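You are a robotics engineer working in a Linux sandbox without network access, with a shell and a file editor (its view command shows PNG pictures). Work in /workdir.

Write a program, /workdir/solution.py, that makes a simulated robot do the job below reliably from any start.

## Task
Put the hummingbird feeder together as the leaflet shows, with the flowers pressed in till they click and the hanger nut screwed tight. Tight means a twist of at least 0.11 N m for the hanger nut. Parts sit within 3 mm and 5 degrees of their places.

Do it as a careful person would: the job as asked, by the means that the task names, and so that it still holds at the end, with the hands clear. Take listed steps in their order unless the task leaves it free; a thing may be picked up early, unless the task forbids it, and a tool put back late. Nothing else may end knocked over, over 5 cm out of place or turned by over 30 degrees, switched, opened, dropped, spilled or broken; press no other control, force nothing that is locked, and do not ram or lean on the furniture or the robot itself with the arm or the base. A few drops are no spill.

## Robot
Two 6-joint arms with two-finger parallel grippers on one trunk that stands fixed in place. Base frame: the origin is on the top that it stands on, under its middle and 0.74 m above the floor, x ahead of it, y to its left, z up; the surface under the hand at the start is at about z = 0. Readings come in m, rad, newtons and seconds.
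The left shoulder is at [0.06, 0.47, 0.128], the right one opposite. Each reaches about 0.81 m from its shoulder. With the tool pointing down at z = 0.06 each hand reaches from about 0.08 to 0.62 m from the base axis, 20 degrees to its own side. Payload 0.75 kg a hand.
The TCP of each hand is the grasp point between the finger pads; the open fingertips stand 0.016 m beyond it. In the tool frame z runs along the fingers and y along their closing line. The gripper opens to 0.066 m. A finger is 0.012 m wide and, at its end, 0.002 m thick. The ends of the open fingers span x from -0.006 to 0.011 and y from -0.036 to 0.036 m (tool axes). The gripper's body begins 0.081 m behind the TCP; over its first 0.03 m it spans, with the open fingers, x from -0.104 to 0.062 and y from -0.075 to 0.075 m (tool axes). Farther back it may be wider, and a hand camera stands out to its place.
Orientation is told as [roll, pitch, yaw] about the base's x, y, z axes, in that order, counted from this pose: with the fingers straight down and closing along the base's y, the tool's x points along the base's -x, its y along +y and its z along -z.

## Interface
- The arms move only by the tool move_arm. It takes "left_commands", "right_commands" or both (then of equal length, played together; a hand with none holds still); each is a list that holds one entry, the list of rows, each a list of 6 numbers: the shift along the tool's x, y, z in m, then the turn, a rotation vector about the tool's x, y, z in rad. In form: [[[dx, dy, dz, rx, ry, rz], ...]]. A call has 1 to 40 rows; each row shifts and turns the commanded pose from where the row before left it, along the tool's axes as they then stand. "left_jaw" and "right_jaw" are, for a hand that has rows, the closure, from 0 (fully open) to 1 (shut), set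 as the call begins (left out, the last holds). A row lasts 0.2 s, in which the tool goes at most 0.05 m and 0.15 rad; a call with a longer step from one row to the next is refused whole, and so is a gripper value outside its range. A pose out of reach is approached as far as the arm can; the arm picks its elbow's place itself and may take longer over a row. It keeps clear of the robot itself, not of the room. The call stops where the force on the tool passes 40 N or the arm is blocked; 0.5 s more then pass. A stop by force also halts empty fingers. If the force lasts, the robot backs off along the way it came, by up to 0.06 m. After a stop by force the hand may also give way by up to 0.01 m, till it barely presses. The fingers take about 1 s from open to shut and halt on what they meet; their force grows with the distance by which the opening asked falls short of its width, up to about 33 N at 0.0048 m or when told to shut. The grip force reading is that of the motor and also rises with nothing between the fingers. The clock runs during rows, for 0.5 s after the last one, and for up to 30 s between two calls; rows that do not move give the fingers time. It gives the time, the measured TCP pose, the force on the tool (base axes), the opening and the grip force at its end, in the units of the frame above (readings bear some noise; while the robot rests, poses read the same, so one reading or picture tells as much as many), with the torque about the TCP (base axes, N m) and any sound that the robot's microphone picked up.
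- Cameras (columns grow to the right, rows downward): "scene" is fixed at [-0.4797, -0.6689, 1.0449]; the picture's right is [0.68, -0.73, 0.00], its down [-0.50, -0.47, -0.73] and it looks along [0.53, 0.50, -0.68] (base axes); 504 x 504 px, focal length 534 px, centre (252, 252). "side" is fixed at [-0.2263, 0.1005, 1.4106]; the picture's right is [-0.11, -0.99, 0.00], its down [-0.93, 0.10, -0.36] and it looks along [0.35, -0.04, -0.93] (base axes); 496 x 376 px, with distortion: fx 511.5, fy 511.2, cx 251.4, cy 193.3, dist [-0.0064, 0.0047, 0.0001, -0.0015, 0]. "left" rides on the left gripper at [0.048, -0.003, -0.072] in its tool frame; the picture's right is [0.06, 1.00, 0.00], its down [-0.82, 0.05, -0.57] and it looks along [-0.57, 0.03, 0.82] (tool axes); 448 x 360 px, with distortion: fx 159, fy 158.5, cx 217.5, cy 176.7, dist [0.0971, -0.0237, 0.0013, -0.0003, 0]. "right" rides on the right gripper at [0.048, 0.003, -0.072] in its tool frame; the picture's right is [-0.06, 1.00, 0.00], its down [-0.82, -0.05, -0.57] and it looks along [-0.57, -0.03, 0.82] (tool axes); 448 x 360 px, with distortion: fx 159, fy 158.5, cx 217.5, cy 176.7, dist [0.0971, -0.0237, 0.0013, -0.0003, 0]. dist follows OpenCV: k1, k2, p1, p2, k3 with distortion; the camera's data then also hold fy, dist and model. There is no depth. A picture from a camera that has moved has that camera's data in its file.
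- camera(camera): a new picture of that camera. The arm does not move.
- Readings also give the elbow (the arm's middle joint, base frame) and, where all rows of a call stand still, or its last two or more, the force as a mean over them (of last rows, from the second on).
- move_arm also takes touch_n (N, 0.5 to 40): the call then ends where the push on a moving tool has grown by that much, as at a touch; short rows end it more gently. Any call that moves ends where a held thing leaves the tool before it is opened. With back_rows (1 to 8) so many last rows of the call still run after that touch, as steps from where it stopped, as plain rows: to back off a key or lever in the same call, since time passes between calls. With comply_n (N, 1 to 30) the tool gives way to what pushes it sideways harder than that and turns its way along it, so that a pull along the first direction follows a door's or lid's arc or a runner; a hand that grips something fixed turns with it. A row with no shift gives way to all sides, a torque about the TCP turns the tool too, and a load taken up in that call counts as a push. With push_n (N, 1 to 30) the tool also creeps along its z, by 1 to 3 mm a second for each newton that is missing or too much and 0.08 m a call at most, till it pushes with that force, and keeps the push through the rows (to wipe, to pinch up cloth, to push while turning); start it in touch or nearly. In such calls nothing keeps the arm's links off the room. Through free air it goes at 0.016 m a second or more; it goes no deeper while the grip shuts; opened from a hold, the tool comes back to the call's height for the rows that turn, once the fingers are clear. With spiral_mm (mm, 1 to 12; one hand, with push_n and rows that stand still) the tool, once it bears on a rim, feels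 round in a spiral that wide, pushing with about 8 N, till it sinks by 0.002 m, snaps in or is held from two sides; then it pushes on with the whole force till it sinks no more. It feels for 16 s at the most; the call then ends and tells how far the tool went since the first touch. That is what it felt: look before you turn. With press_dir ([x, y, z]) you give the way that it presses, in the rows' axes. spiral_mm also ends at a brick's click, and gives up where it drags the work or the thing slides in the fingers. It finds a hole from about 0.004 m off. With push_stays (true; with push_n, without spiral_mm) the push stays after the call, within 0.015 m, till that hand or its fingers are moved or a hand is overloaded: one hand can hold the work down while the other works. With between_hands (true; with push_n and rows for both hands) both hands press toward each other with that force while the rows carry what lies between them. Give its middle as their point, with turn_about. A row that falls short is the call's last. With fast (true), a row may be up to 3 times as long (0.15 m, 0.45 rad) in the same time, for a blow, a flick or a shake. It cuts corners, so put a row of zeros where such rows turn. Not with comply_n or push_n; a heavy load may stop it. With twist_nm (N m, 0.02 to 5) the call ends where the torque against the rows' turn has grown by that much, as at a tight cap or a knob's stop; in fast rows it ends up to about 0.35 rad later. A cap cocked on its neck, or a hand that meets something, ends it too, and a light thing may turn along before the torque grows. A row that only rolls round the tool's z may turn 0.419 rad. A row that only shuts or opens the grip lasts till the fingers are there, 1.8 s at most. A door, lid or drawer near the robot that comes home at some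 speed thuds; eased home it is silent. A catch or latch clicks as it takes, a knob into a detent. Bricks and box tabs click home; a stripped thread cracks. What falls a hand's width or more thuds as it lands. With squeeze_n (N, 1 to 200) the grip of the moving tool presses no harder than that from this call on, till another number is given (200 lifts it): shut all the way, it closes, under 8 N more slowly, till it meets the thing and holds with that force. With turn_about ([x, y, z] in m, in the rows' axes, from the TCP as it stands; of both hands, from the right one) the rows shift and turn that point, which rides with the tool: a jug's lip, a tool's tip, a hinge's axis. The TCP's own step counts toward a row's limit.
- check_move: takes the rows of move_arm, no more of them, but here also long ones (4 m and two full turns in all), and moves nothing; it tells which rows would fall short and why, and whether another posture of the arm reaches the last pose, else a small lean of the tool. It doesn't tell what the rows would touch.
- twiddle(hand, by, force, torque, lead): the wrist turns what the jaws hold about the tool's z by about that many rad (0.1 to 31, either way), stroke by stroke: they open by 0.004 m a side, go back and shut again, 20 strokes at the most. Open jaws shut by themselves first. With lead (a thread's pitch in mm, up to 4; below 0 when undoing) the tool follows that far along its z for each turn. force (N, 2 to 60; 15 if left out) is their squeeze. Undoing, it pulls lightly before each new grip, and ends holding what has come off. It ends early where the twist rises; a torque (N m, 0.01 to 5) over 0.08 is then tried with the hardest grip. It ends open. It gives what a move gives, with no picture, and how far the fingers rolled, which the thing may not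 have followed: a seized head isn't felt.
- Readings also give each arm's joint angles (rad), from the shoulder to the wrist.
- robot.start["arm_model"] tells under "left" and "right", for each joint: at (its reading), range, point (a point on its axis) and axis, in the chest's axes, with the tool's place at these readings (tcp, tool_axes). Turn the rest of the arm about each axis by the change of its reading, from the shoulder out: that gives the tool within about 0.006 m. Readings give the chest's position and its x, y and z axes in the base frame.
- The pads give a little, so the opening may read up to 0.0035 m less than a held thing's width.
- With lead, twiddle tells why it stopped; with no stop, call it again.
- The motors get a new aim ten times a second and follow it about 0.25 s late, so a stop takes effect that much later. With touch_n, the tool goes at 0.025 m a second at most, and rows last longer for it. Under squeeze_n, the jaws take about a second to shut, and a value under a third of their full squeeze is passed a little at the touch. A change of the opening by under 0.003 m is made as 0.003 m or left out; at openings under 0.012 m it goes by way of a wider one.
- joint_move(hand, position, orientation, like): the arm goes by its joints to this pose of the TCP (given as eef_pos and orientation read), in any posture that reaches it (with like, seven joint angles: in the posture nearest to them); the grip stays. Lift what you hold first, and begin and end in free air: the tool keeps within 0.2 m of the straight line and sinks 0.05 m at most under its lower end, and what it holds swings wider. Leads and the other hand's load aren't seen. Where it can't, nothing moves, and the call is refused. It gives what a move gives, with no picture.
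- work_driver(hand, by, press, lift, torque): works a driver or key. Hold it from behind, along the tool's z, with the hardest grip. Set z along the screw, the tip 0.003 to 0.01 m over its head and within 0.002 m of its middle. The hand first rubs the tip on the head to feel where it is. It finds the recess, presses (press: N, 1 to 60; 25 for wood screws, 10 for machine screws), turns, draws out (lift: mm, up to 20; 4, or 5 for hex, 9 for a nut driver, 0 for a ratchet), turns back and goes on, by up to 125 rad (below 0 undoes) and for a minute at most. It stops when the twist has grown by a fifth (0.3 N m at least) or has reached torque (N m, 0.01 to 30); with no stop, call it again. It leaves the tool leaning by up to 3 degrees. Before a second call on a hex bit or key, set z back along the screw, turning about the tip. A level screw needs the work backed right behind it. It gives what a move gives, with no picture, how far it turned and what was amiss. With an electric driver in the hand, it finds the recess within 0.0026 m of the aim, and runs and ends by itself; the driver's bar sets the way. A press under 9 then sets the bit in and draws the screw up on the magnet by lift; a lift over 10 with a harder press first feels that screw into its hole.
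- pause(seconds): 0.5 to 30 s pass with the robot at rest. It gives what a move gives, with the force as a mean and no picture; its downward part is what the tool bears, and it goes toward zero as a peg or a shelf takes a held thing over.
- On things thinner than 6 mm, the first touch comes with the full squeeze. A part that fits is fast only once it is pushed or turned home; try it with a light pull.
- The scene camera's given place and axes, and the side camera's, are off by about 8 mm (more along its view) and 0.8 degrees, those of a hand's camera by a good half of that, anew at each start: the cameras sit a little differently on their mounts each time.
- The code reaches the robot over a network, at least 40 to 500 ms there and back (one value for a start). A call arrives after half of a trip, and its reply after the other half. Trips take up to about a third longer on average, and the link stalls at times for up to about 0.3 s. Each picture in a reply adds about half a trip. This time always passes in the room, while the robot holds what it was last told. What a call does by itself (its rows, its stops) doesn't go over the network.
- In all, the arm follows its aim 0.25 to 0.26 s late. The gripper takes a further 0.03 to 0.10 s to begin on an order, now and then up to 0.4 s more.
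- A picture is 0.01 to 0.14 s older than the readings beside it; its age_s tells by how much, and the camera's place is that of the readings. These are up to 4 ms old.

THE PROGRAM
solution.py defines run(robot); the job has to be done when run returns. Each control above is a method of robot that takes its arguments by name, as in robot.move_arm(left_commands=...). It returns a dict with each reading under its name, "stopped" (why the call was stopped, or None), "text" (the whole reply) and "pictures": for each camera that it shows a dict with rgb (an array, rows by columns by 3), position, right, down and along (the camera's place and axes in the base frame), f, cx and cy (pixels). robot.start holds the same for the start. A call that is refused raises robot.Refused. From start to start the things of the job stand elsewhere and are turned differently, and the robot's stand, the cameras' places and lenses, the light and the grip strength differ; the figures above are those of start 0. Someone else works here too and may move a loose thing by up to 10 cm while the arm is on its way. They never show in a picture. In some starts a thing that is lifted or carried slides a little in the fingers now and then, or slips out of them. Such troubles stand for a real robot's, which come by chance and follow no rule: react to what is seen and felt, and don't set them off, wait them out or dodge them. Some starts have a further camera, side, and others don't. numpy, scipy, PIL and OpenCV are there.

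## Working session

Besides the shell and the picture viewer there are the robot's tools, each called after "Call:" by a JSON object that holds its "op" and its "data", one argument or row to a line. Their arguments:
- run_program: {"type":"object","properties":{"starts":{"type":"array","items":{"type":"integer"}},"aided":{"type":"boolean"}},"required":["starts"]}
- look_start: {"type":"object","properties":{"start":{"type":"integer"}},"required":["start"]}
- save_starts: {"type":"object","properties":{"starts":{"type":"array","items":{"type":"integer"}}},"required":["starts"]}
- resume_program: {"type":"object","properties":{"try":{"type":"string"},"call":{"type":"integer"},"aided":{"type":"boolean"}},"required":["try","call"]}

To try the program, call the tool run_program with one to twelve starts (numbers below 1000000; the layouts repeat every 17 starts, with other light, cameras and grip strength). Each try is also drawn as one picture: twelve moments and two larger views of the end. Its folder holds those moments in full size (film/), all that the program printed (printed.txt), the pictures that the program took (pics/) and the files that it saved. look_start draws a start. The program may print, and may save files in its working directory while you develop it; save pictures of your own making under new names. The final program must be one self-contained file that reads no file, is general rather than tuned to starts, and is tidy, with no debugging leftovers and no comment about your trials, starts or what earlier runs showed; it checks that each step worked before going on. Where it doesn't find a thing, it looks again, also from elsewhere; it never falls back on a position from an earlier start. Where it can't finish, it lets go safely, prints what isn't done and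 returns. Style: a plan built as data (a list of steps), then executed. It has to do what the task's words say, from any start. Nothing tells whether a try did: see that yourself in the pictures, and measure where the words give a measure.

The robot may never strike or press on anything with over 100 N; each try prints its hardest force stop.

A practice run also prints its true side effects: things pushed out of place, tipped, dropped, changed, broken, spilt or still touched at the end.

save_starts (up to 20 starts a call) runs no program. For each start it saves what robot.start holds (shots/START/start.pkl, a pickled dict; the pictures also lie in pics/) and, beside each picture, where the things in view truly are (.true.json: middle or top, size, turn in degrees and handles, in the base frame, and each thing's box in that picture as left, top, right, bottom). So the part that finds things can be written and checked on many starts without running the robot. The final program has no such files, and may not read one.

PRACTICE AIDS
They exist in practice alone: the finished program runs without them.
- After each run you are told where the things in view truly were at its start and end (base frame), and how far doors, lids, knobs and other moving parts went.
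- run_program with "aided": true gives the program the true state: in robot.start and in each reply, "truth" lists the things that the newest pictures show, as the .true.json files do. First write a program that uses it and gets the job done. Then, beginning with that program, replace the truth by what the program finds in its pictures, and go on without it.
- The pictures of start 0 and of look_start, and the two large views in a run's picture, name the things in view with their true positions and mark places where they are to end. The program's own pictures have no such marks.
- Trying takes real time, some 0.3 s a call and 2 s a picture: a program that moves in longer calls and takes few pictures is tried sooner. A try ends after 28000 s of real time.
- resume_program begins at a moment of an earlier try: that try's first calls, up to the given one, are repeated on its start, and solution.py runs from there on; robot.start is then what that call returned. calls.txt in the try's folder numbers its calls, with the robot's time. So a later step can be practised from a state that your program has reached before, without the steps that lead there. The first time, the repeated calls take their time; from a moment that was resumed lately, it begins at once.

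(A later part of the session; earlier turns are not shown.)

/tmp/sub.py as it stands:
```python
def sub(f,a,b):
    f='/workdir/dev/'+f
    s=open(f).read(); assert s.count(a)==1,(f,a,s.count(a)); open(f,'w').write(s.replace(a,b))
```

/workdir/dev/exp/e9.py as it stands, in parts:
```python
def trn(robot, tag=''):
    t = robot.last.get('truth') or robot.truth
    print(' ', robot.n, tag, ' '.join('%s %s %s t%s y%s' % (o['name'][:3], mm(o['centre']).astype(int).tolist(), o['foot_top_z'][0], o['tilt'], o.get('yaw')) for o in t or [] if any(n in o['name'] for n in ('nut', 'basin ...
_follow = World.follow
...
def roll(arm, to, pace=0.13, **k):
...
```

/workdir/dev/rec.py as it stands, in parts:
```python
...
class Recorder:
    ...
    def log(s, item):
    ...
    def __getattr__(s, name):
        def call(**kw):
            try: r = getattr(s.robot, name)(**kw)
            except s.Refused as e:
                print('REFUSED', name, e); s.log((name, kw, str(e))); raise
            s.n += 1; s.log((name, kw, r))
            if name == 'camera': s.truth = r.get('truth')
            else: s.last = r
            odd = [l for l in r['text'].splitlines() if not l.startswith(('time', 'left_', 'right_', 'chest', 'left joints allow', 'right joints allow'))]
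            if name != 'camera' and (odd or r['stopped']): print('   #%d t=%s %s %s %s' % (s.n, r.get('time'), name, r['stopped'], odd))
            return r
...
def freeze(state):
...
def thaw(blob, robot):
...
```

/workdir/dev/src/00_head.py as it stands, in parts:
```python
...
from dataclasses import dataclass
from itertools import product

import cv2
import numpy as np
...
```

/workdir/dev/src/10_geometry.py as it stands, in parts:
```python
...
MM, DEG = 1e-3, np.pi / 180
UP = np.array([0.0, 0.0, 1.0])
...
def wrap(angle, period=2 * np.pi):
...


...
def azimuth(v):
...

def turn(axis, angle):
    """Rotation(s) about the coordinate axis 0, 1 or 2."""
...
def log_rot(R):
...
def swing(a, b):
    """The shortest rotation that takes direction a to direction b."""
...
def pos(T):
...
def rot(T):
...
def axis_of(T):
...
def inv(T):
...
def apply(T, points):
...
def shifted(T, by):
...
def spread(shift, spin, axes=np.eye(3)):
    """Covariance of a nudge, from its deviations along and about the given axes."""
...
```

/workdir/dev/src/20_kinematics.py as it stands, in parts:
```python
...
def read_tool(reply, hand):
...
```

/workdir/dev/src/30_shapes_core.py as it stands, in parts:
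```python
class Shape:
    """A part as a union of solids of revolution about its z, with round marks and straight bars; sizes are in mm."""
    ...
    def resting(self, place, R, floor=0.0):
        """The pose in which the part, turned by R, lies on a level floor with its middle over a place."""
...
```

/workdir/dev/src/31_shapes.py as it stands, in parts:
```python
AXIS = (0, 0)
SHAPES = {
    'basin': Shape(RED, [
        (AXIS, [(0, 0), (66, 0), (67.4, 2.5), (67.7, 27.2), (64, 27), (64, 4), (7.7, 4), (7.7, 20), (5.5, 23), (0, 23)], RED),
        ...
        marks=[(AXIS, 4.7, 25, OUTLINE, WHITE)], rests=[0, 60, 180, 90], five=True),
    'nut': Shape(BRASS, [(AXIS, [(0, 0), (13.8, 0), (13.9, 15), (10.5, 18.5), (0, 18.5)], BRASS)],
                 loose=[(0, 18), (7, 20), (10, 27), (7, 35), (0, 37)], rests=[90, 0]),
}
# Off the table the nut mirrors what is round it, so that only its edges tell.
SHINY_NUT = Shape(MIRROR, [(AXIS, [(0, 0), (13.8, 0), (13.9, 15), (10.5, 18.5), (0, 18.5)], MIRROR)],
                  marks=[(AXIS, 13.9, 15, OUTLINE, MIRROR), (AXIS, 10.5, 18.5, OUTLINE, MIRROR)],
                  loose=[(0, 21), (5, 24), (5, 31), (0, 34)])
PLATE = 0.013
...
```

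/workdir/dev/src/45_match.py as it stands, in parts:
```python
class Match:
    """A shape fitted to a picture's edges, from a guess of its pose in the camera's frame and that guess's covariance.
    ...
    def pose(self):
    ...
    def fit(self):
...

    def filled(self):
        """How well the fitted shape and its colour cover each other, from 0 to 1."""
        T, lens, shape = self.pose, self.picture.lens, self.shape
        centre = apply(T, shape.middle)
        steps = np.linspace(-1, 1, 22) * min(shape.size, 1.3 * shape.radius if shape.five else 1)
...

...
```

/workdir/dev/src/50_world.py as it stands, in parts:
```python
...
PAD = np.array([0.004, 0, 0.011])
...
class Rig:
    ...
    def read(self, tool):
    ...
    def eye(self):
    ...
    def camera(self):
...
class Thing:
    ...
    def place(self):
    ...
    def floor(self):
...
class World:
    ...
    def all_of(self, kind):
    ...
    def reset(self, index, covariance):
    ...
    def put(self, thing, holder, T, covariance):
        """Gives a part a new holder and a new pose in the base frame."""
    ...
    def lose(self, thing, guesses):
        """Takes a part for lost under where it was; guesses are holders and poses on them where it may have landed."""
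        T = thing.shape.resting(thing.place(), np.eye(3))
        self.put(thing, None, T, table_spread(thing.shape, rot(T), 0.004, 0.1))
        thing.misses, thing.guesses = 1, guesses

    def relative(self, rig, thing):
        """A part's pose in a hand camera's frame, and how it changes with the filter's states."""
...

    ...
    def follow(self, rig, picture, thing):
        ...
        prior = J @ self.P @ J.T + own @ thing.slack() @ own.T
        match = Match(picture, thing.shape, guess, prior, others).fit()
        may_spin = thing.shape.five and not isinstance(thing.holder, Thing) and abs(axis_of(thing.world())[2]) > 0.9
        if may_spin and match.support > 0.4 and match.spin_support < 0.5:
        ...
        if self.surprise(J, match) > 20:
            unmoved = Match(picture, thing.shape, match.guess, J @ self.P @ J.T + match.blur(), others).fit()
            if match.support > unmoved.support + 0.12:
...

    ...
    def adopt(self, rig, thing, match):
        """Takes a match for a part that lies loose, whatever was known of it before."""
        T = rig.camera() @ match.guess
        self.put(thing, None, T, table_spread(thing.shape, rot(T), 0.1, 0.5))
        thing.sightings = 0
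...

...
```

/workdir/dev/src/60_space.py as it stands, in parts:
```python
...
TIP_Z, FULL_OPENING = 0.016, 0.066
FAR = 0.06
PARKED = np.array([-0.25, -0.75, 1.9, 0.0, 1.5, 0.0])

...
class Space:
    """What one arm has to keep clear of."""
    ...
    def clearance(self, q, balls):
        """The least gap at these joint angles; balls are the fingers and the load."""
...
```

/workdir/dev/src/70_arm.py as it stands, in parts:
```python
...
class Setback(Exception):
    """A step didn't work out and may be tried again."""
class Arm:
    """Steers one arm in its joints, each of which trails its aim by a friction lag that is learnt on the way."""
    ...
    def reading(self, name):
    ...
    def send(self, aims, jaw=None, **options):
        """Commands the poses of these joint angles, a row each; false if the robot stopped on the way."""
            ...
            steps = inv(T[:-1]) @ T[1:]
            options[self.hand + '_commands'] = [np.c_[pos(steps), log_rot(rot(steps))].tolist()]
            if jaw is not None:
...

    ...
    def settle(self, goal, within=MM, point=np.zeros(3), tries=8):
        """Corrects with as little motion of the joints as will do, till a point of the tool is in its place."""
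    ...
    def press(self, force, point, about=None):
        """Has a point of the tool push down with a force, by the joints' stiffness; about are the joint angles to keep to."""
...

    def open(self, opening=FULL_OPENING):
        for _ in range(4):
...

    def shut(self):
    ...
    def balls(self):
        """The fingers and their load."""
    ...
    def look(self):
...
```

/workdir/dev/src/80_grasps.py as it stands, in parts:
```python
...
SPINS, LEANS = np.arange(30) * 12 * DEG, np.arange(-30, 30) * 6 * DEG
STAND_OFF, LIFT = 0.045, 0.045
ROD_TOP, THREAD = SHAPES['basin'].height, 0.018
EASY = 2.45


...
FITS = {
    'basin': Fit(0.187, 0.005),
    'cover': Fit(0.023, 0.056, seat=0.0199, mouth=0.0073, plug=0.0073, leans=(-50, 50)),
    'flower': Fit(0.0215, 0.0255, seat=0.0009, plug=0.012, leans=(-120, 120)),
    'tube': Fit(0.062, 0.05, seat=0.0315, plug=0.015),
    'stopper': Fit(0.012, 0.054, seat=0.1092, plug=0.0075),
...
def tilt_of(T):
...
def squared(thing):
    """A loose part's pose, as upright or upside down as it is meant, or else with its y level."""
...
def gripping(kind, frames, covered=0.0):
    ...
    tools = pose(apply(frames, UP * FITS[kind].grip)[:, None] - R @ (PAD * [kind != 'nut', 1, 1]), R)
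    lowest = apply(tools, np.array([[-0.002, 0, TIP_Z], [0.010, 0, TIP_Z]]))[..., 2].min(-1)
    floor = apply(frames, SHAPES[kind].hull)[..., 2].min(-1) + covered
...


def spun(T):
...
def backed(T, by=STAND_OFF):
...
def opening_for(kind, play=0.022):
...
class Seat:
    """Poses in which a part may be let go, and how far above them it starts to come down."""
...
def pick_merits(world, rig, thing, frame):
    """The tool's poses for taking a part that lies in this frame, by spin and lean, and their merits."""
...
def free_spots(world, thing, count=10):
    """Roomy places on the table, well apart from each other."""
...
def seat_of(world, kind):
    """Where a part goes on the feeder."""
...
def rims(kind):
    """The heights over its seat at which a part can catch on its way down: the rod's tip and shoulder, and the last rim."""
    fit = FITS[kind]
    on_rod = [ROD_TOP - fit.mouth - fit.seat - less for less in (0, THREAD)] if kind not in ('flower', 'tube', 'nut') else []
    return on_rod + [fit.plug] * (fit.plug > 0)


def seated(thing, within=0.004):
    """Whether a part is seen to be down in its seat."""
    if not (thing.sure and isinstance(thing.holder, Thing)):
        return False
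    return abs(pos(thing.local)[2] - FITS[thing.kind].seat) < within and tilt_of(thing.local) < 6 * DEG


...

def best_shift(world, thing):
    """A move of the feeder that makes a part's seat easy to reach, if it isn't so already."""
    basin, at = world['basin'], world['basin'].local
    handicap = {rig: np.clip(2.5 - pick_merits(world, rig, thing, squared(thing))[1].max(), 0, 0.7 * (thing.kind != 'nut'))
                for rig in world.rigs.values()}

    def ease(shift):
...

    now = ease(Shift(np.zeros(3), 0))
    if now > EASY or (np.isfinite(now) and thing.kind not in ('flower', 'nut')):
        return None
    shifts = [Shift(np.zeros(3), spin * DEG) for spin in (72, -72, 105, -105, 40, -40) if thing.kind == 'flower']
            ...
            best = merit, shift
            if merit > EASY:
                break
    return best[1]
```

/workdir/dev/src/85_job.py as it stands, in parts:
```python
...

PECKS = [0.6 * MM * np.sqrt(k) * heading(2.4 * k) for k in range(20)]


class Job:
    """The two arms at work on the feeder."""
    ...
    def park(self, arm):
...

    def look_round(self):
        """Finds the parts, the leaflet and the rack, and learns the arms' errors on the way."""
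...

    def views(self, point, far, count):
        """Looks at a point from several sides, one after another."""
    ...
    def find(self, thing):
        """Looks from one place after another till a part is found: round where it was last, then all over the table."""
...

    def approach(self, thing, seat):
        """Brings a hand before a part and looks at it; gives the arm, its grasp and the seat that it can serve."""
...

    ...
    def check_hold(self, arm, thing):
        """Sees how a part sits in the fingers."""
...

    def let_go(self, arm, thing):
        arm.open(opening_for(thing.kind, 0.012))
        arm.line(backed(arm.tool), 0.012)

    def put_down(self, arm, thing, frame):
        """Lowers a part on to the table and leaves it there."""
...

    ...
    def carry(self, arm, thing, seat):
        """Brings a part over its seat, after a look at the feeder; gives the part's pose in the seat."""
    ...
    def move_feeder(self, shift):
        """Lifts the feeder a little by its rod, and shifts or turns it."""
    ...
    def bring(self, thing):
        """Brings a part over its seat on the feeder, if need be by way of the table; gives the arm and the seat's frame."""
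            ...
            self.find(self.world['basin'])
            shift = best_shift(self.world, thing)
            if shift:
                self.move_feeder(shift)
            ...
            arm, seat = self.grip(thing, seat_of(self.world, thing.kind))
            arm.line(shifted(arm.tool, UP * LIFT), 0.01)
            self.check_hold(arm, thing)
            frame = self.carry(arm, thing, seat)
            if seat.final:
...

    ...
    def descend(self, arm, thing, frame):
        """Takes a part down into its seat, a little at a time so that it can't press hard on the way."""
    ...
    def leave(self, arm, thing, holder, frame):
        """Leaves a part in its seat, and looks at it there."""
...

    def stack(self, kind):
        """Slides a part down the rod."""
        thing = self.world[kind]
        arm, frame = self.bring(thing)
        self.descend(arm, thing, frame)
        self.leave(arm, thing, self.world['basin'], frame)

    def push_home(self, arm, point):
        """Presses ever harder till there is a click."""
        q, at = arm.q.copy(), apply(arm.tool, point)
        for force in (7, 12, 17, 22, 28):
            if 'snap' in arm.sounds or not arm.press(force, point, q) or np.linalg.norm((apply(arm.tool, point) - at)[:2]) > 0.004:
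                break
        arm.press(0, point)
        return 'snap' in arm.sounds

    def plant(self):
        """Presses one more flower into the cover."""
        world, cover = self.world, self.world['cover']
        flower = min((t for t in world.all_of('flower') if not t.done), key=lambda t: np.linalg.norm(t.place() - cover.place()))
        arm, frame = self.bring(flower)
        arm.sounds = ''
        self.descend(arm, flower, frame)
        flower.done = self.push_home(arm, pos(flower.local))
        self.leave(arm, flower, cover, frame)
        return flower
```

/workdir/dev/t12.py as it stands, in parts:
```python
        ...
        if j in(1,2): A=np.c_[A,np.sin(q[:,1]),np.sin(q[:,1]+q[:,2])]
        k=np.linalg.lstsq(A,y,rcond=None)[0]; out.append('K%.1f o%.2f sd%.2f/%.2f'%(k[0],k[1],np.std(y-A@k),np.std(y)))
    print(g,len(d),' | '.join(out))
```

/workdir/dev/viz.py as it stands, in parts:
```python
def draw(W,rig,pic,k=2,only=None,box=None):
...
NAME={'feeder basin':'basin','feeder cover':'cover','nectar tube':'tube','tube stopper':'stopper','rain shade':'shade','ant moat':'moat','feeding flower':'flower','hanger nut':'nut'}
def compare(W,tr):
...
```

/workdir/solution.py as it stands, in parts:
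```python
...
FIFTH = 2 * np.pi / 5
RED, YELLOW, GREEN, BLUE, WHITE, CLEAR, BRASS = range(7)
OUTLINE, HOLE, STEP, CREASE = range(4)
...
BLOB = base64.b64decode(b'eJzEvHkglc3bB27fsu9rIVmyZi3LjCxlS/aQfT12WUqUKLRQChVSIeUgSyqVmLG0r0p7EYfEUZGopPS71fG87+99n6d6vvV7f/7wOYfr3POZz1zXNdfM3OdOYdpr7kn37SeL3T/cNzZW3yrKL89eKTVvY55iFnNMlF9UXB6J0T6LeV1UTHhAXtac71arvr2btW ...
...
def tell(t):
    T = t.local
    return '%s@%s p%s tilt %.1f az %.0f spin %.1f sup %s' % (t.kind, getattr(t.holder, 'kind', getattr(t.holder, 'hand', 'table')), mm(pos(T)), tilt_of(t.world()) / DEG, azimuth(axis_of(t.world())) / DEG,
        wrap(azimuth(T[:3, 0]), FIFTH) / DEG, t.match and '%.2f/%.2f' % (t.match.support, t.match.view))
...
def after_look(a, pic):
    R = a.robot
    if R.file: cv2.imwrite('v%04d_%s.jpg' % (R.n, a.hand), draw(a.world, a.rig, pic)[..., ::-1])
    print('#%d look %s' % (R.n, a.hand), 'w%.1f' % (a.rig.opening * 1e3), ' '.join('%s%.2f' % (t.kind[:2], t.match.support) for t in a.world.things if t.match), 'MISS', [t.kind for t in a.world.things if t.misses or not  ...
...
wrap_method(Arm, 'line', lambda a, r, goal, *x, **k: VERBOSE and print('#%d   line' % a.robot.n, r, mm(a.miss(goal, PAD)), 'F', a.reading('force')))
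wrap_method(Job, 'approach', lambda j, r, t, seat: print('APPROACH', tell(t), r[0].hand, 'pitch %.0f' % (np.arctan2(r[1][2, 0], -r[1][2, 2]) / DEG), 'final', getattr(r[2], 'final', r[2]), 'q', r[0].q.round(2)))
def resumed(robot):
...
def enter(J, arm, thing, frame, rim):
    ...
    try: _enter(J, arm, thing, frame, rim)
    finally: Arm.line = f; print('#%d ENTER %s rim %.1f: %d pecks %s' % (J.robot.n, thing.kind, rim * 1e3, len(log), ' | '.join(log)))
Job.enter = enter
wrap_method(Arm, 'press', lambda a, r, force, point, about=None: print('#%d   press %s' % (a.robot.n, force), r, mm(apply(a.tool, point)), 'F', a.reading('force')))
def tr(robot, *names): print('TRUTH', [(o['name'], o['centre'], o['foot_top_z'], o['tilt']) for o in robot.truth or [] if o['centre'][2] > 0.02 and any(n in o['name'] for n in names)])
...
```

```bash
cd /workdir/dev; python3 - <<'E'
from sub import sub
sub('src/31_shapes.py','''AXIS = (0, 0)
''','''AXIS = (0, 0)
NUT_BODY = [(0, 0), (13.8, 0), (13.9, 15.6), (12, 18.5), (0, 18.5)]
''')
sub('src/31_shapes.py','''Shape(BRASS, [(AXIS, [(0, 0), (13.8, 0), (13.9, 15), (10.5, 18.5), (0, 18.5)], BRASS)],
                 loose=''','''Shape(BRASS, [(AXIS, NUT_BODY, BRASS)], loose=''')
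sub('src/31_shapes.py','''[(AXIS, [(0, 0), (13.8, 0), (13.9, 15), (10.5, 18.5), (0, 18.5)], MIRROR)],
                  marks=[(AXIS, 13.9, 15, OUTLINE, MIRROR), (AXIS, 10.5, 18.5, OUTLINE, MIRROR)],
''','''[(AXIS, NUT_BODY, MIRROR)], marks=[(AXIS, *rim, OUTLINE, MIRROR) for rim in NUT_BODY[2:4]],
''')
sub('src/50_world.py','''        match = Match(picture, thing.shape, guess, prior, others).fit()
        may_spin''','''        shape = SHINY_NUT if thing.kind == 'nut' and thing.holder is not None else thing.shape
        match = Match(picture, shape, guess, prior, others).fit()
        may_spin''')
sub('src/50_world.py','''unmoved = Match(picture, thing.shape, match.guess''','''unmoved = Match(picture, shape, match.guess''')
sub('src/50_world.py','''        T = thing.shape.resting(thing.place(), np.eye(3))
''','''        T = thing.shape.resting(thing.place(), turn(2, azimuth(thing.world()[:3, 0])))
''')
sub('src/50_world.py','''        T = rig.camera() @ match.guess
        self.put(thing, None''','''        if thing.kind == 'basin' and thing.known:
            match.renumber(inv(rig.camera()) @ thing.world())
        T = rig.camera() @ match.guess
        self.put(thing, None''')
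sub('src/45_match.py','''    def filled(self):''','''    def renumber(self, like):
        """Turns the guess of a fivefold shape by as many fifths as bring it nearest to another pose."""
        fifths = np.round(azimuth((inv(self.guess) @ like)[:3, 0]) / FIFTH)
        self.guess = self.guess @ pose(R=turn(2, fifths * FIFTH))

    def filled(self):''')
sub('src/70_arm.py','''[np.c_[pos(steps), log_rot(rot(steps))].tolist()]''','''[np.c_[pos(steps), log_rot(rot(steps))].round(9).tolist()]''')
sub('src/70_arm.py','''    def open(self, opening''','''    def roll(self, angle):
        """Turns the last joint alone; gives the torque that this joint then bears."""
        turned = self.aim + np.eye(6)[5] * angle
        if not self.send(np.linspace(self.aim, turned, 2 + int(abs(angle) / 0.4))[1:]):
            raise Setback(f'the {self.hand} wrist was stopped')
        return -self.reading('ft_torque') @ axis_of(read_tool(self.reply, self.hand)) if False else \\
            -axis_of(read_tool(self.reply, self.hand)) @ self.reading('ft_torque')

    def open(self, opening''')
sub('src/70_arm.py','''        return -self.reading('ft_torque') @ axis_of(read_tool(self.reply, self.hand)) if False else \\
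            -axis_of''','''        return -axis_of''')
sub('src/80_grasps.py','''def seated(thing, within=0.004):
    """Whether a part is seen to be down in its seat."""
    if not (thing.sure and isinstance(thing.holder, Thing)):
        return False
    return abs(pos(thing.local)[2] - FITS[thing.kind].seat) < within and tilt_of(thing.local) < 6 * DEG
''','''def seated(thing):
    """Whether a part is down in its seat, by what was felt and seen of it."""
    seat = NUT_HOME if thing.kind == 'nut' else FITS[thing.kind].seat
    return isinstance(thing.holder, Thing) and abs(pos(thing.local)[2] - seat) < 0.0035 and tilt_of(thing.local) < 6 * DEG


def on_rod(world, thing):
    return np.linalg.norm((pos(thing.world()) - pos(world['basin'].world()))[:2]) < 0.012 and thing.kind not in ('basin', 'flower')


def landings(world, thing):
    """The holders and the poses on them in which a part that has slipped may have stayed on the feeder."""
    holder = world['cover' if thing.kind == 'flower' else 'basin']
    if thing is holder or np.linalg.norm((thing.place() - holder.place())[:2]) > 0.1:
        return []
    seats = inv(holder.world()) @ seat_of(world, thing.kind).frames[::len(SPINS)]
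    return [(holder, shifted(seat, UP * height)) for seat in seats for height in [0] + rims(thing.kind)[-2:]]


def spare_seat(world, thing):
    """Places on the table for a part that is held, upright or as it hangs."""
    ways = [np.eye(3), rot(squared(thing))]
    return Seat(np.array([thing.shape.resting(spot, turn(2, spin) @ R) for R in ways for spot in free_spots(world, thing, 5)
                          for spin in SPINS[::2]]), LIFT, final=False)
''')
sub('src/80_grasps.py','''    on_rod = [ROD_TOP - fit.mouth - fit.seat - less for less in (0, THREAD)] if kind not in ('flower', 'tube', 'nut') else []
    return on_rod + ''','''    rod = [ROD_TOP - fit.mouth - fit.seat - less for less in (0, THREAD)] if kind not in ('flower', 'tube', 'nut') else []
    return rod + ''')
sub('src/80_grasps.py','''EASY = 2.45
''','''NUT_HOME, PITCH = 0.182, 0.001
EASY = 2.45
''')
sub('src/80_grasps.py','''def best_shift(world, thing):
    """A move of the feeder that makes a part's seat easy to reach, if it isn't so already."""
    basin, at = world['basin'], world['basin'].local
    handicap = {rig: np.clip(2.5 - pick_merits(world, rig, thing, squared(thing))[1].max(), 0, 0.7 * (thing.kind != 'nut'))
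                for rig in world.rigs.values()}
''','''def best_shift(world, thing, enough):
    """A move of the feeder that makes a part's seat easy to reach, unless its merit is enough as it stands."""
    basin, at = world['basin'], world['basin'].local
    handicap = {rig: 0 if thing.kind == 'nut' else np.clip(2.5 - pick_merits(world, rig, thing, squared(thing))[1].max(), 0, 0.7)
                for rig in world.rigs.values()}
''')
sub('src/80_grasps.py','''    if now > EASY or (np.isfinite(now) and thing.kind not in ('flower', 'nut')):
''','''    if now > enough:
''')
sub('src/80_grasps.py','''            if merit > EASY:
''','''            if merit > EASY + 0.1 * (thing.kind == 'nut'):
''')
sub('src/85_job.py','''for k in range(20)]
''','''for k in range(16)]
WRIST_TURN = 2.8
TIGHTENING = 0.17  # N m over the twist of the running nut
''')
sub('src/85_job.py','''            shift = best_shift(self.world, thing)
''','''            shift = best_shift(self.world, thing, EASY if thing.kind == 'flower' else 0)
''')
sub('src/85_job.py','''            arm.line(shifted(arm.tool, UP * LIFT), 0.01)
            self.check_hold(arm, thing)
''','''            self.lift(arm, thing)
''')
sub('src/85_job.py','''    def let_go(self, arm, thing):
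        arm.open(opening_for(thing.kind, 0.012))
''','''    def lift(self, arm, thing):
        """Raises a part off the table, or off the rod."""
        height = max(LIFT, (ROD_TOP + 0.015 - thing.floor()) * on_rod(self.world, thing))
        arm.line(shifted(arm.tool, UP * height), 0.01)
        self.check_hold(arm, thing)

    def let_go(self, arm, thing):
        arm.open(opening_for(thing.kind, 0.012))
''')
s=open('src/85_job.py').read()
s=s[:s.index('    def stack(self, kind):')]+'''    def stack(self, kind):
        """Slides a part down the rod."""
        thing = self.world[kind]
        arm, frame = self.bring(thing)
        self.descend(arm, thing, frame)
        self.leave(arm, thing, self.world['basin'], frame)

    def push_home(self, arm, point):
        """Presses ever harder till there is a click."""
        q, at = arm.q.copy(), apply(arm.tool, point)
        for force in (7, 12, 17, 22, 28):
            if 'snap' in arm.sounds or not arm.press(force, point, q) or np.linalg.norm((apply(arm.tool, point) - at)[:2]) > 0.004:
                break
        arm.press(0, point)
        return 'snap' in arm.sounds

    def poke(self, flower):
        """Presses a flower that sits loose in its hole with the shut fingertips."""
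        arm, T, _ = self.approach(flower, Seat(spun(flower.world()), 0.027))
        tip = min(FINGER_ENDS, key=lambda end: apply(T, end)[2])
        T = pose(apply(flower.world(), UP * flower.shape.height) - rot(T) @ tip, rot(T))
        arm.shut()
        arm.sounds = ''
        arm.line(shifted(T, UP * 0.006))
        arm.settle(shifted(T, UP * 0.006), MM, tip, tries=3)
        arm.line(shifted(T, -UP * 0.004), 0.003, free=False)
        flower.done = self.push_home(arm, tip)
        arm.line(backed(shifted(T, UP * 0.008)))
        arm.look()

    def plant(self):
        """Presses one more flower into the cover."""
        world, cover = self.world, self.world['cover']
        flower = min((t for t in world.all_of('flower') if not t.done),
                     key=lambda t: np.linalg.norm(t.place() - cover.place()) + (not t.sure) * 0.2 if t.known else 9)
        if flower.sure and seated(flower):
            return self.poke(flower)
        if flower.holder is cover:
            world.release(flower)
        arm, frame = self.bring(flower)
        arm.sounds = ''
        self.descend(arm, flower, frame)
        flower.done = self.push_home(arm, pos(flower.local))
        self.leave(arm, flower, cover, frame)

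    def make_room(self):
        """Moves the feeder to where a hand can turn the nut from straight above."""
        self.find(self.world['basin'])
        shift = best_shift(self.world, self.world['nut'], EASY)
        if shift:
            self.move_feeder(shift)

    def stroke(self, arm, nut, twists):
        """Takes the nut afresh and turns it as far as the wrist goes, in small steps near its seat; true once it is tight."""
        pad = PAD * [0, 1, 1]
        arm.open(opening_for('nut', 0.013))
        arm.roll(-WRIST_TURN - arm.aim[5])
        arm.look()
        R = swing(axis_of(arm.tool), -UP) @ rot(arm.tool)
        arm.settle(pose(apply(nut.world(), UP * FITS['nut'].grip) - R @ pad, R), MM, pad, tries=4)
        arm.shut()
        if not arm.filled('nut'):
            raise Setback("the nut wasn't gripped")
        arm.press(5, pad)
        rise = 0
        while arm.aim[5] < WRIST_TURN - 0.05 and rise < TIGHTENING:
            step = min(0.08 if rise > 0.07 else 1.4 if pos(nut.local)[2] > NUT_HOME + 0.0025 else 0.28, WRIST_TURN - arm.aim[5])
            twists.append(arm.roll(step))
            rise = twists[-1] - np.percentile(twists, 35)
            nut.local = shifted(nut.local, -UP * min(step * PITCH / (2 * np.pi), max(pos(nut.local)[2] - NUT_HOME, 0)))
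        arm.press(0, pad)
        return rise >= TIGHTENING

    def screw(self):
        """Sets the nut on the rod and turns it down till it is tight."""
        world, nut = self.world, self.world['nut']
        if nut.holder is None:
            arm, frame = self.bring(nut)
            self.descend(arm, nut, frame)
            arm.press(0, PAD)
            world.put(nut, world['basin'], frame, spread([0.3 * MM, 0.3 * MM, 0.5 * MM], 0.005))
        else:
            arm, T, _ = self.approach(nut, seat_of(world, 'nut'))
            arm.line(T, 0.008)
        twists = []
        nut.done = any(self.stroke(arm, nut, twists) for _ in range(12))
        self.let_go(arm, nut)
        arm.look()

    # Setbacks and checks

    def recover(self):
        """Frees the hands after a setback: a part still held is set down, one that has slipped is taken for lost."""
        for arm in self.arms.values():
            thing = arm.load
            if thing and not arm.filled(thing.kind):
                self.world.lose(thing, landings(self.world, thing))
            elif thing and thing.kind == 'basin':
                self.put_down(arm, thing, thing.shape.resting(thing.place(), rot(squared(thing))))
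            elif thing:
                self.lift(arm, thing)
                self.put_down(arm, thing, self.carry(arm, thing, spare_seat(self.world, thing)))
            if Space(self.world, arm.rig).clearance(arm.q, arm.balls()) < 0.01 or thing and thing.misses:
                arm.open(min(max(arm.rig.opening + 0.012, opening_for(thing.kind, 0.012) if thing else 0), FULL_OPENING))
                arm.line(backed(arm.tool))

    def inspect(self):
        """Looks at the finished feeder from two sides, and takes the hands away."""
        list(self.views(self.world['basin'].place(), 0.26, 2))
        self.clear_hands()

    def clear_hands(self):
        for arm in self.arms.values():
            self.park(arm)

    def planted(self):
        return sum(flower.done for flower in self.world.all_of('flower'))
'''
open('src/85_job.py','w').write(s)
sub('src/50_world.py','''    def relative(self, rig, thing):''','''    def release(self, thing):
        """Takes a part for lying loose where it is."""
        thing.local, thing.holder = thing.world(), None
        self.reset(thing.index, spread(2 * MM, 0.05))

    def relative(self, rig, thing):''')
sub('src/80_grasps.py','''np.array([[-0.002, 0, TIP_Z], [0.010, 0, TIP_Z]]))''','''FINGER_ENDS)''')
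sub('src/60_space.py','''FAR = 0.06
''','''FINGER_ENDS = np.array([[-0.002, 0, TIP_Z], [0.010, 0, TIP_Z]])
FAR = 0.06
''')
open('src/90_plan.py','w').write('''# ---------------------------------------------------------------- the plan

@dataclass
class Step:
    """Something to do, and a test of whether it is done; with no test, it is done once it has gone through."""
    name: str
    do: Callable
    done: Callable = None
    tries: int = 6
    needed: bool = True


def stacking(kind, name):
    return Step(name, lambda job: job.stack(kind), lambda job: seated(job.world[kind]))


PLAN = [
    Step('find the parts', Job.look_round, tries=2),
    stacking('cover', 'put the cover on the basin'),
    *[Step(f'press in flower {k} of 5', Job.plant, lambda job, k=k: job.planted() >= k) for k in range(1, 6)],
    stacking('tube', 'put the tube into the collar'),
    stacking('stopper', 'put the stopper into the tube'),
    stacking('shade', 'put the rain shade on'),
    Step('move the feeder within reach from above', Job.make_room, tries=2, needed=False),
    stacking('moat', 'put the ant moat on'),
    Step('screw the hanger nut tight', Job.screw, lambda job: job.world['nut'].done),
    Step('look the feeder over', Job.inspect, tries=2, needed=False),
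]


def attempt(action, *arguments):
    """Whether an action goes through without a setback."""
    try:
        action(*arguments)
    except Setback as setback:
        print(f'Setback: {setback}')
        return False
    return True


def carry_out(job, step):
    for _ in range(step.tries):
        through = attempt(step.do, job)
        if not through:
            any(attempt(job.recover) for _ in range(3))
        if step.done(job) if step.done else through:
            return True
    return False


def run(robot):
    job = Job(robot)
    for k, step in enumerate(PLAN):
        if not carry_out(job, step) and step.needed:
            attempt(job.clear_hands)
            print('Not done:', '; '.join(left.name for left in PLAN[k:] if left.needed))
            return
    astray = [thing.kind for thing in job.world.things if thing.kind != 'basin' and not seated(thing)]
    print(f'Not seen in place: {", ".join(astray)}' if astray else 'The feeder is put together.')
''')
sub('src/00_head.py','''from itertools import product
''','''from itertools import product
from typing import Callable
''')
E
grep -n "best_shift" t9.py; cat > exp/dbg.py <<'E'
def mm(v): return np.round(np.asarray(v) * 1e3, 1)
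DETAIL = None
def note(*a):
    global DETAIL
    if DETAIL is None: DETAIL = open('detail.txt', 'w') if type(ROBOT.robot).__name__ != 'Replay' else __import__('sys').stdout
    DETAIL.write('#%d ' % ROBOT.n + ' '.join(str(x) for x in a) + '\n'); DETAIL.flush()
def tell(t):
    T = t.local
    if T is None: return t.kind + ' unknown'
    return '%s@%s p%s tilt %.1f az %.0f spin %.1f sup %s' % (t.kind, getattr(t.holder, 'kind', getattr(t.holder, 'hand', 'table')), mm(pos(T)), tilt_of(t.world()) / DEG, azimuth(axis_of(t.world())) / DEG,
        wrap(azimuth(T[:3, 0]), FIFTH) / DEG, t.match and '%.2f/%.2f' % (t.match.support, t.match.view))
def true_of(t):
    c = [o for o in ROBOT.truth or [] if NAME.get(o['name']) == t.kind]
    if not c or not t.known: return ''
    p = apply(t.world(), UP * t.shape.height / 2); o = min(c, key=lambda o: np.linalg.norm(p - o['centre']))
    return 'TRUE %s foot %s tilt %s' % (mm(o['centre']).astype(int).tolist(), o['foot_top_z'][0], o['tilt'])
def wrap_method(cls, name, after):
    f = getattr(cls, name)
    def g(s, *a, **k):
        r = f(s, *a, **k); after(s, r, *a, **k); return r
    setattr(cls, name, g)
def after_look(a, pic):
    R = a.robot
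    if R.file: cv2.imwrite('v%04d_%s.jpg' % (R.n, a.hand), draw(a.world, a.rig, pic)[..., ::-1])
    note('look', a.hand, 'w%.1f' % (a.rig.opening * 1e3), ' '.join('%s%.2f' % (t.kind[:2], t.match.support) for t in a.world.things if t.match), 'MISS', ','.join(t.kind[:2] + '?' * (not t.known) for t in a.world.things if t.misses or not t.known), tell(a.load) + ' ' + true_of(a.load) if a.load else '')
wrap_method(Arm, 'look', after_look)
wrap_method(Job, 'approach', lambda j, r, t, seat: note('APPROACH', tell(t), true_of(t), r[0].hand, 'pitch %.0f' % (np.arctan2(r[1][2, 0], -r[1][2, 2]) / DEG), 'final', getattr(r[2], 'final', r[2]), 'q', r[0].q.round(2)))
wrap_method(Job, 'leave', lambda j, r, arm, t, *a: note('LEFT', tell(t), true_of(t)))
wrap_method(Job, 'put_down', lambda j, r, arm, t, *a: note('PUT', tell(t), true_of(t)))
wrap_method(Job, 'look_round', lambda j, r: note('SURVEY', compare(j.world, ROBOT.start.get('truth') or []), [t.kind for t in j.world.things if not t.sure], {k: mm(pos(f.T)) for k, f in j.world.fixtures.items()}))
_enter = Job.enter
def enter(J, arm, thing, frame, rim):
    f = Arm.line; log = []
    def line(a, goal, *x, **k):
        r = f(a, goal, *x, **k)
        if k.get('free') is False: log.append('%s' % ' '.join('%.1f' % v for v in mm(apply(thing.world(), UP * FITS[thing.kind].mouth) - apply(frame, UP * (FITS[thing.kind].mouth + rim)))))
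        return r
    Arm.line = line
    try: _enter(J, arm, thing, frame, rim)
    finally: Arm.line = f; note('ENTER %s rim %.1f: %d pecks %s' % (thing.kind, rim * 1e3, len(log), ' | '.join(log)))
Job.enter = enter
wrap_method(Arm, 'press', lambda a, r, force, point, about=None: note('  press %s' % force, r, mm(apply(a.tool, point)), 'F', a.reading('force')))
_stroke = Job.stroke
def stroke(J, arm, nut, twists):
    n = len(twists)
    try: return _stroke(J, arm, nut, twists)
    finally: note('STROKE', ' '.join('%d' % (1e3 * v) for v in twists[n:]), tell(nut), true_of(nut), [o['yaw'] for o in ROBOT.truth or [] if 'basin' in o['name']])
Job.stroke = stroke
_attempt = attempt
def attempt(action, *arguments):
    def act(*a):
        try: action(*a)
        except Setback as e: note('SETBACK', e, [f.name for f in traceback.extract_tb(e.__traceback__)][1:]); print('#%d' % ROBOT.n, end=' '); raise
    return _attempt(act, *arguments)
_carry_out = carry_out
def carry_out(job, step):
    t0, c0 = time.time(), time.process_time(); r = _carry_out(job, step)
    note('STEP', step.name, r, 't', ROBOT.last.get('time'), 'real %.0f cpu %.0f' % (time.time() - t0, time.process_time() - c0))
    if ROBOT.file: open('cp_%02d.bin' % PLAN.index(step), 'wb').write(freeze(job))
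    global JOB; JOB = job
    return r
_run = run
def run(robot):
    global ROBOT
    ROBOT = Recorder(robot); _run(ROBOT); after_run()
def after_run(): pass
def resumed(robot):
    global ROBOT
    ROBOT = robot = Recorder(robot); J = thaw(BLOB, robot)
    return robot, J, J.world
E
python3 - <<'E'
import sys; sys.path.insert(0,'/workdir/dev')
from sub import sub
sub('rec.py','''print('   #%d t=%s %s %s %s' % (s.n, r.get('time'), name, r['stopped'], odd))''','''note('  t=%s %s %s %s' % (r.get('time'), name, r['stopped'], odd))''')
sub('rec.py','''            if name == 'camera': s.truth = r.get('truth')
            else: s.last = r
''','''            s.truth = r.get('truth')
            if name != 'camera': s.last = r
''')
E
echo "" > exp/full.py
cat > exp/strip.py <<'E'
def after_run():
    J = JOB; nut = J.world['nut']
    if not nut.done: return
    arm, T, _ = J.approach(nut, seat_of(J.world, 'nut')); arm.line(T, 0.008)
    pad = PAD * [0, 1, 1]
    arm.open(opening_for('nut', 0.013)); arm.roll(-WRIST_TURN - arm.aim[5]); arm.look()
    R = swing(axis_of(arm.tool), -UP) @ rot(arm.tool)
    arm.settle(pose(apply(nut.world(), UP * FITS['nut'].grip) - R @ pad, R), MM, pad, tries=4); arm.shut()
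    for push in (5, 12, 22):
        arm.press(push, pad); log = []
        for k in range(14):
            tw = arm.roll(0.1); t = {o['name'][:8]: o for o in ROBOT.truth}
            log.append('%d/%d,%d' % (tw * 1e3, t['hanger n']['yaw'], t['feeder b']['yaw']))
        note('STRIP', push, ' '.join(log))
E
python3 build.py strip
```

```text
23:            sh=best_shift(W,t)
2304 lines
```

```bash
cd /workdir/dev && wc -l src/*.py exp/*.py && cat src/90_plan.py
```

```text
    16 src/00_head.py
   123 src/10_geometry.py
    61 src/20_kinematics.py
     8 src/29_shapes_head.py
   131 src/30_shapes_core.py
    32 src/31_shapes.py
   148 src/40_picture.py
   150 src/45_match.py
   367 src/50_world.py
   151 src/60_space.py
   193 src/70_arm.py
    60 src/75_survey.py
   255 src/80_grasps.py
   392 src/85_job.py
    59 src/90_plan.py
    70 exp/dbg.py
    25 exp/e1.py
    14 exp/e2.py
    13 exp/e3.py
    16 exp/e4.py
     7 exp/e5.py
     9 exp/e6.py
     8 exp/e7.py
    17 exp/e8.py
    34 exp/e9.py
     1 exp/full.py
    14 exp/strip.py
  2374 total
# ---------------------------------------------------------------- the plan

@dataclass
class Step:
    """Something to do, and a test of whether it is done; with no test, it is done once it has gone through."""
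    name: str
    do: Callable
    done: Callable = None
    tries: int = 6
    needed: bool = True


def stacking(kind, name):
    return Step(name, lambda job: job.stack(kind), lambda job: seated(job.world[kind]))


PLAN = [
    Step('find the parts', Job.look_round, tries=2),
    stacking('cover', 'put the cover on the basin'),
    *[Step(f'press in flower {k} of 5', Job.plant, lambda job, k=k: job.planted() >= k) for k in range(1, 6)],
    stacking('tube', 'put the tube into the collar'),
    stacking('stopper', 'put the stopper into the tube'),
    stacking('shade', 'put the rain shade on'),
    Step('move the feeder within reach from above', Job.make_room, tries=2, needed=False),
    stacking('moat', 'put the ant moat on'),
    Step('screw the hanger nut tight', Job.screw, lambda job: job.world['nut'].done),
    Step('look the feeder over', Job.inspect, tries=2, needed=False),
]


def attempt(action, *arguments):
    """Whether an action goes through without a setback."""
    try:
        action(*arguments)
    except Setback as setback:
        print(f'Setback: {setback}')
        return False
    return True


def carry_out(job, step):
    for _ in range(step.tries):
        through = attempt(step.do, job)
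        if not through:
            any(attempt(job.recover) for _ in range(3))
        if step.done(job) if step.done else through:
            return True
    return False


def run(robot):
    job = Job(robot)
    for k, step in enumerate(PLAN):
        if not carry_out(job, step) and step.needed:
            attempt(job.clear_hands)
            print('Not done:', '; '.join(left.name for left in PLAN[k:] if left.needed))
            return
    astray = [thing.kind for thing in job.world.things if thing.kind != 'basin' and not seated(thing)]
    print(f'Not seen in place: {", ".join(astray)}' if astray else 'The feeder is put together.')
```

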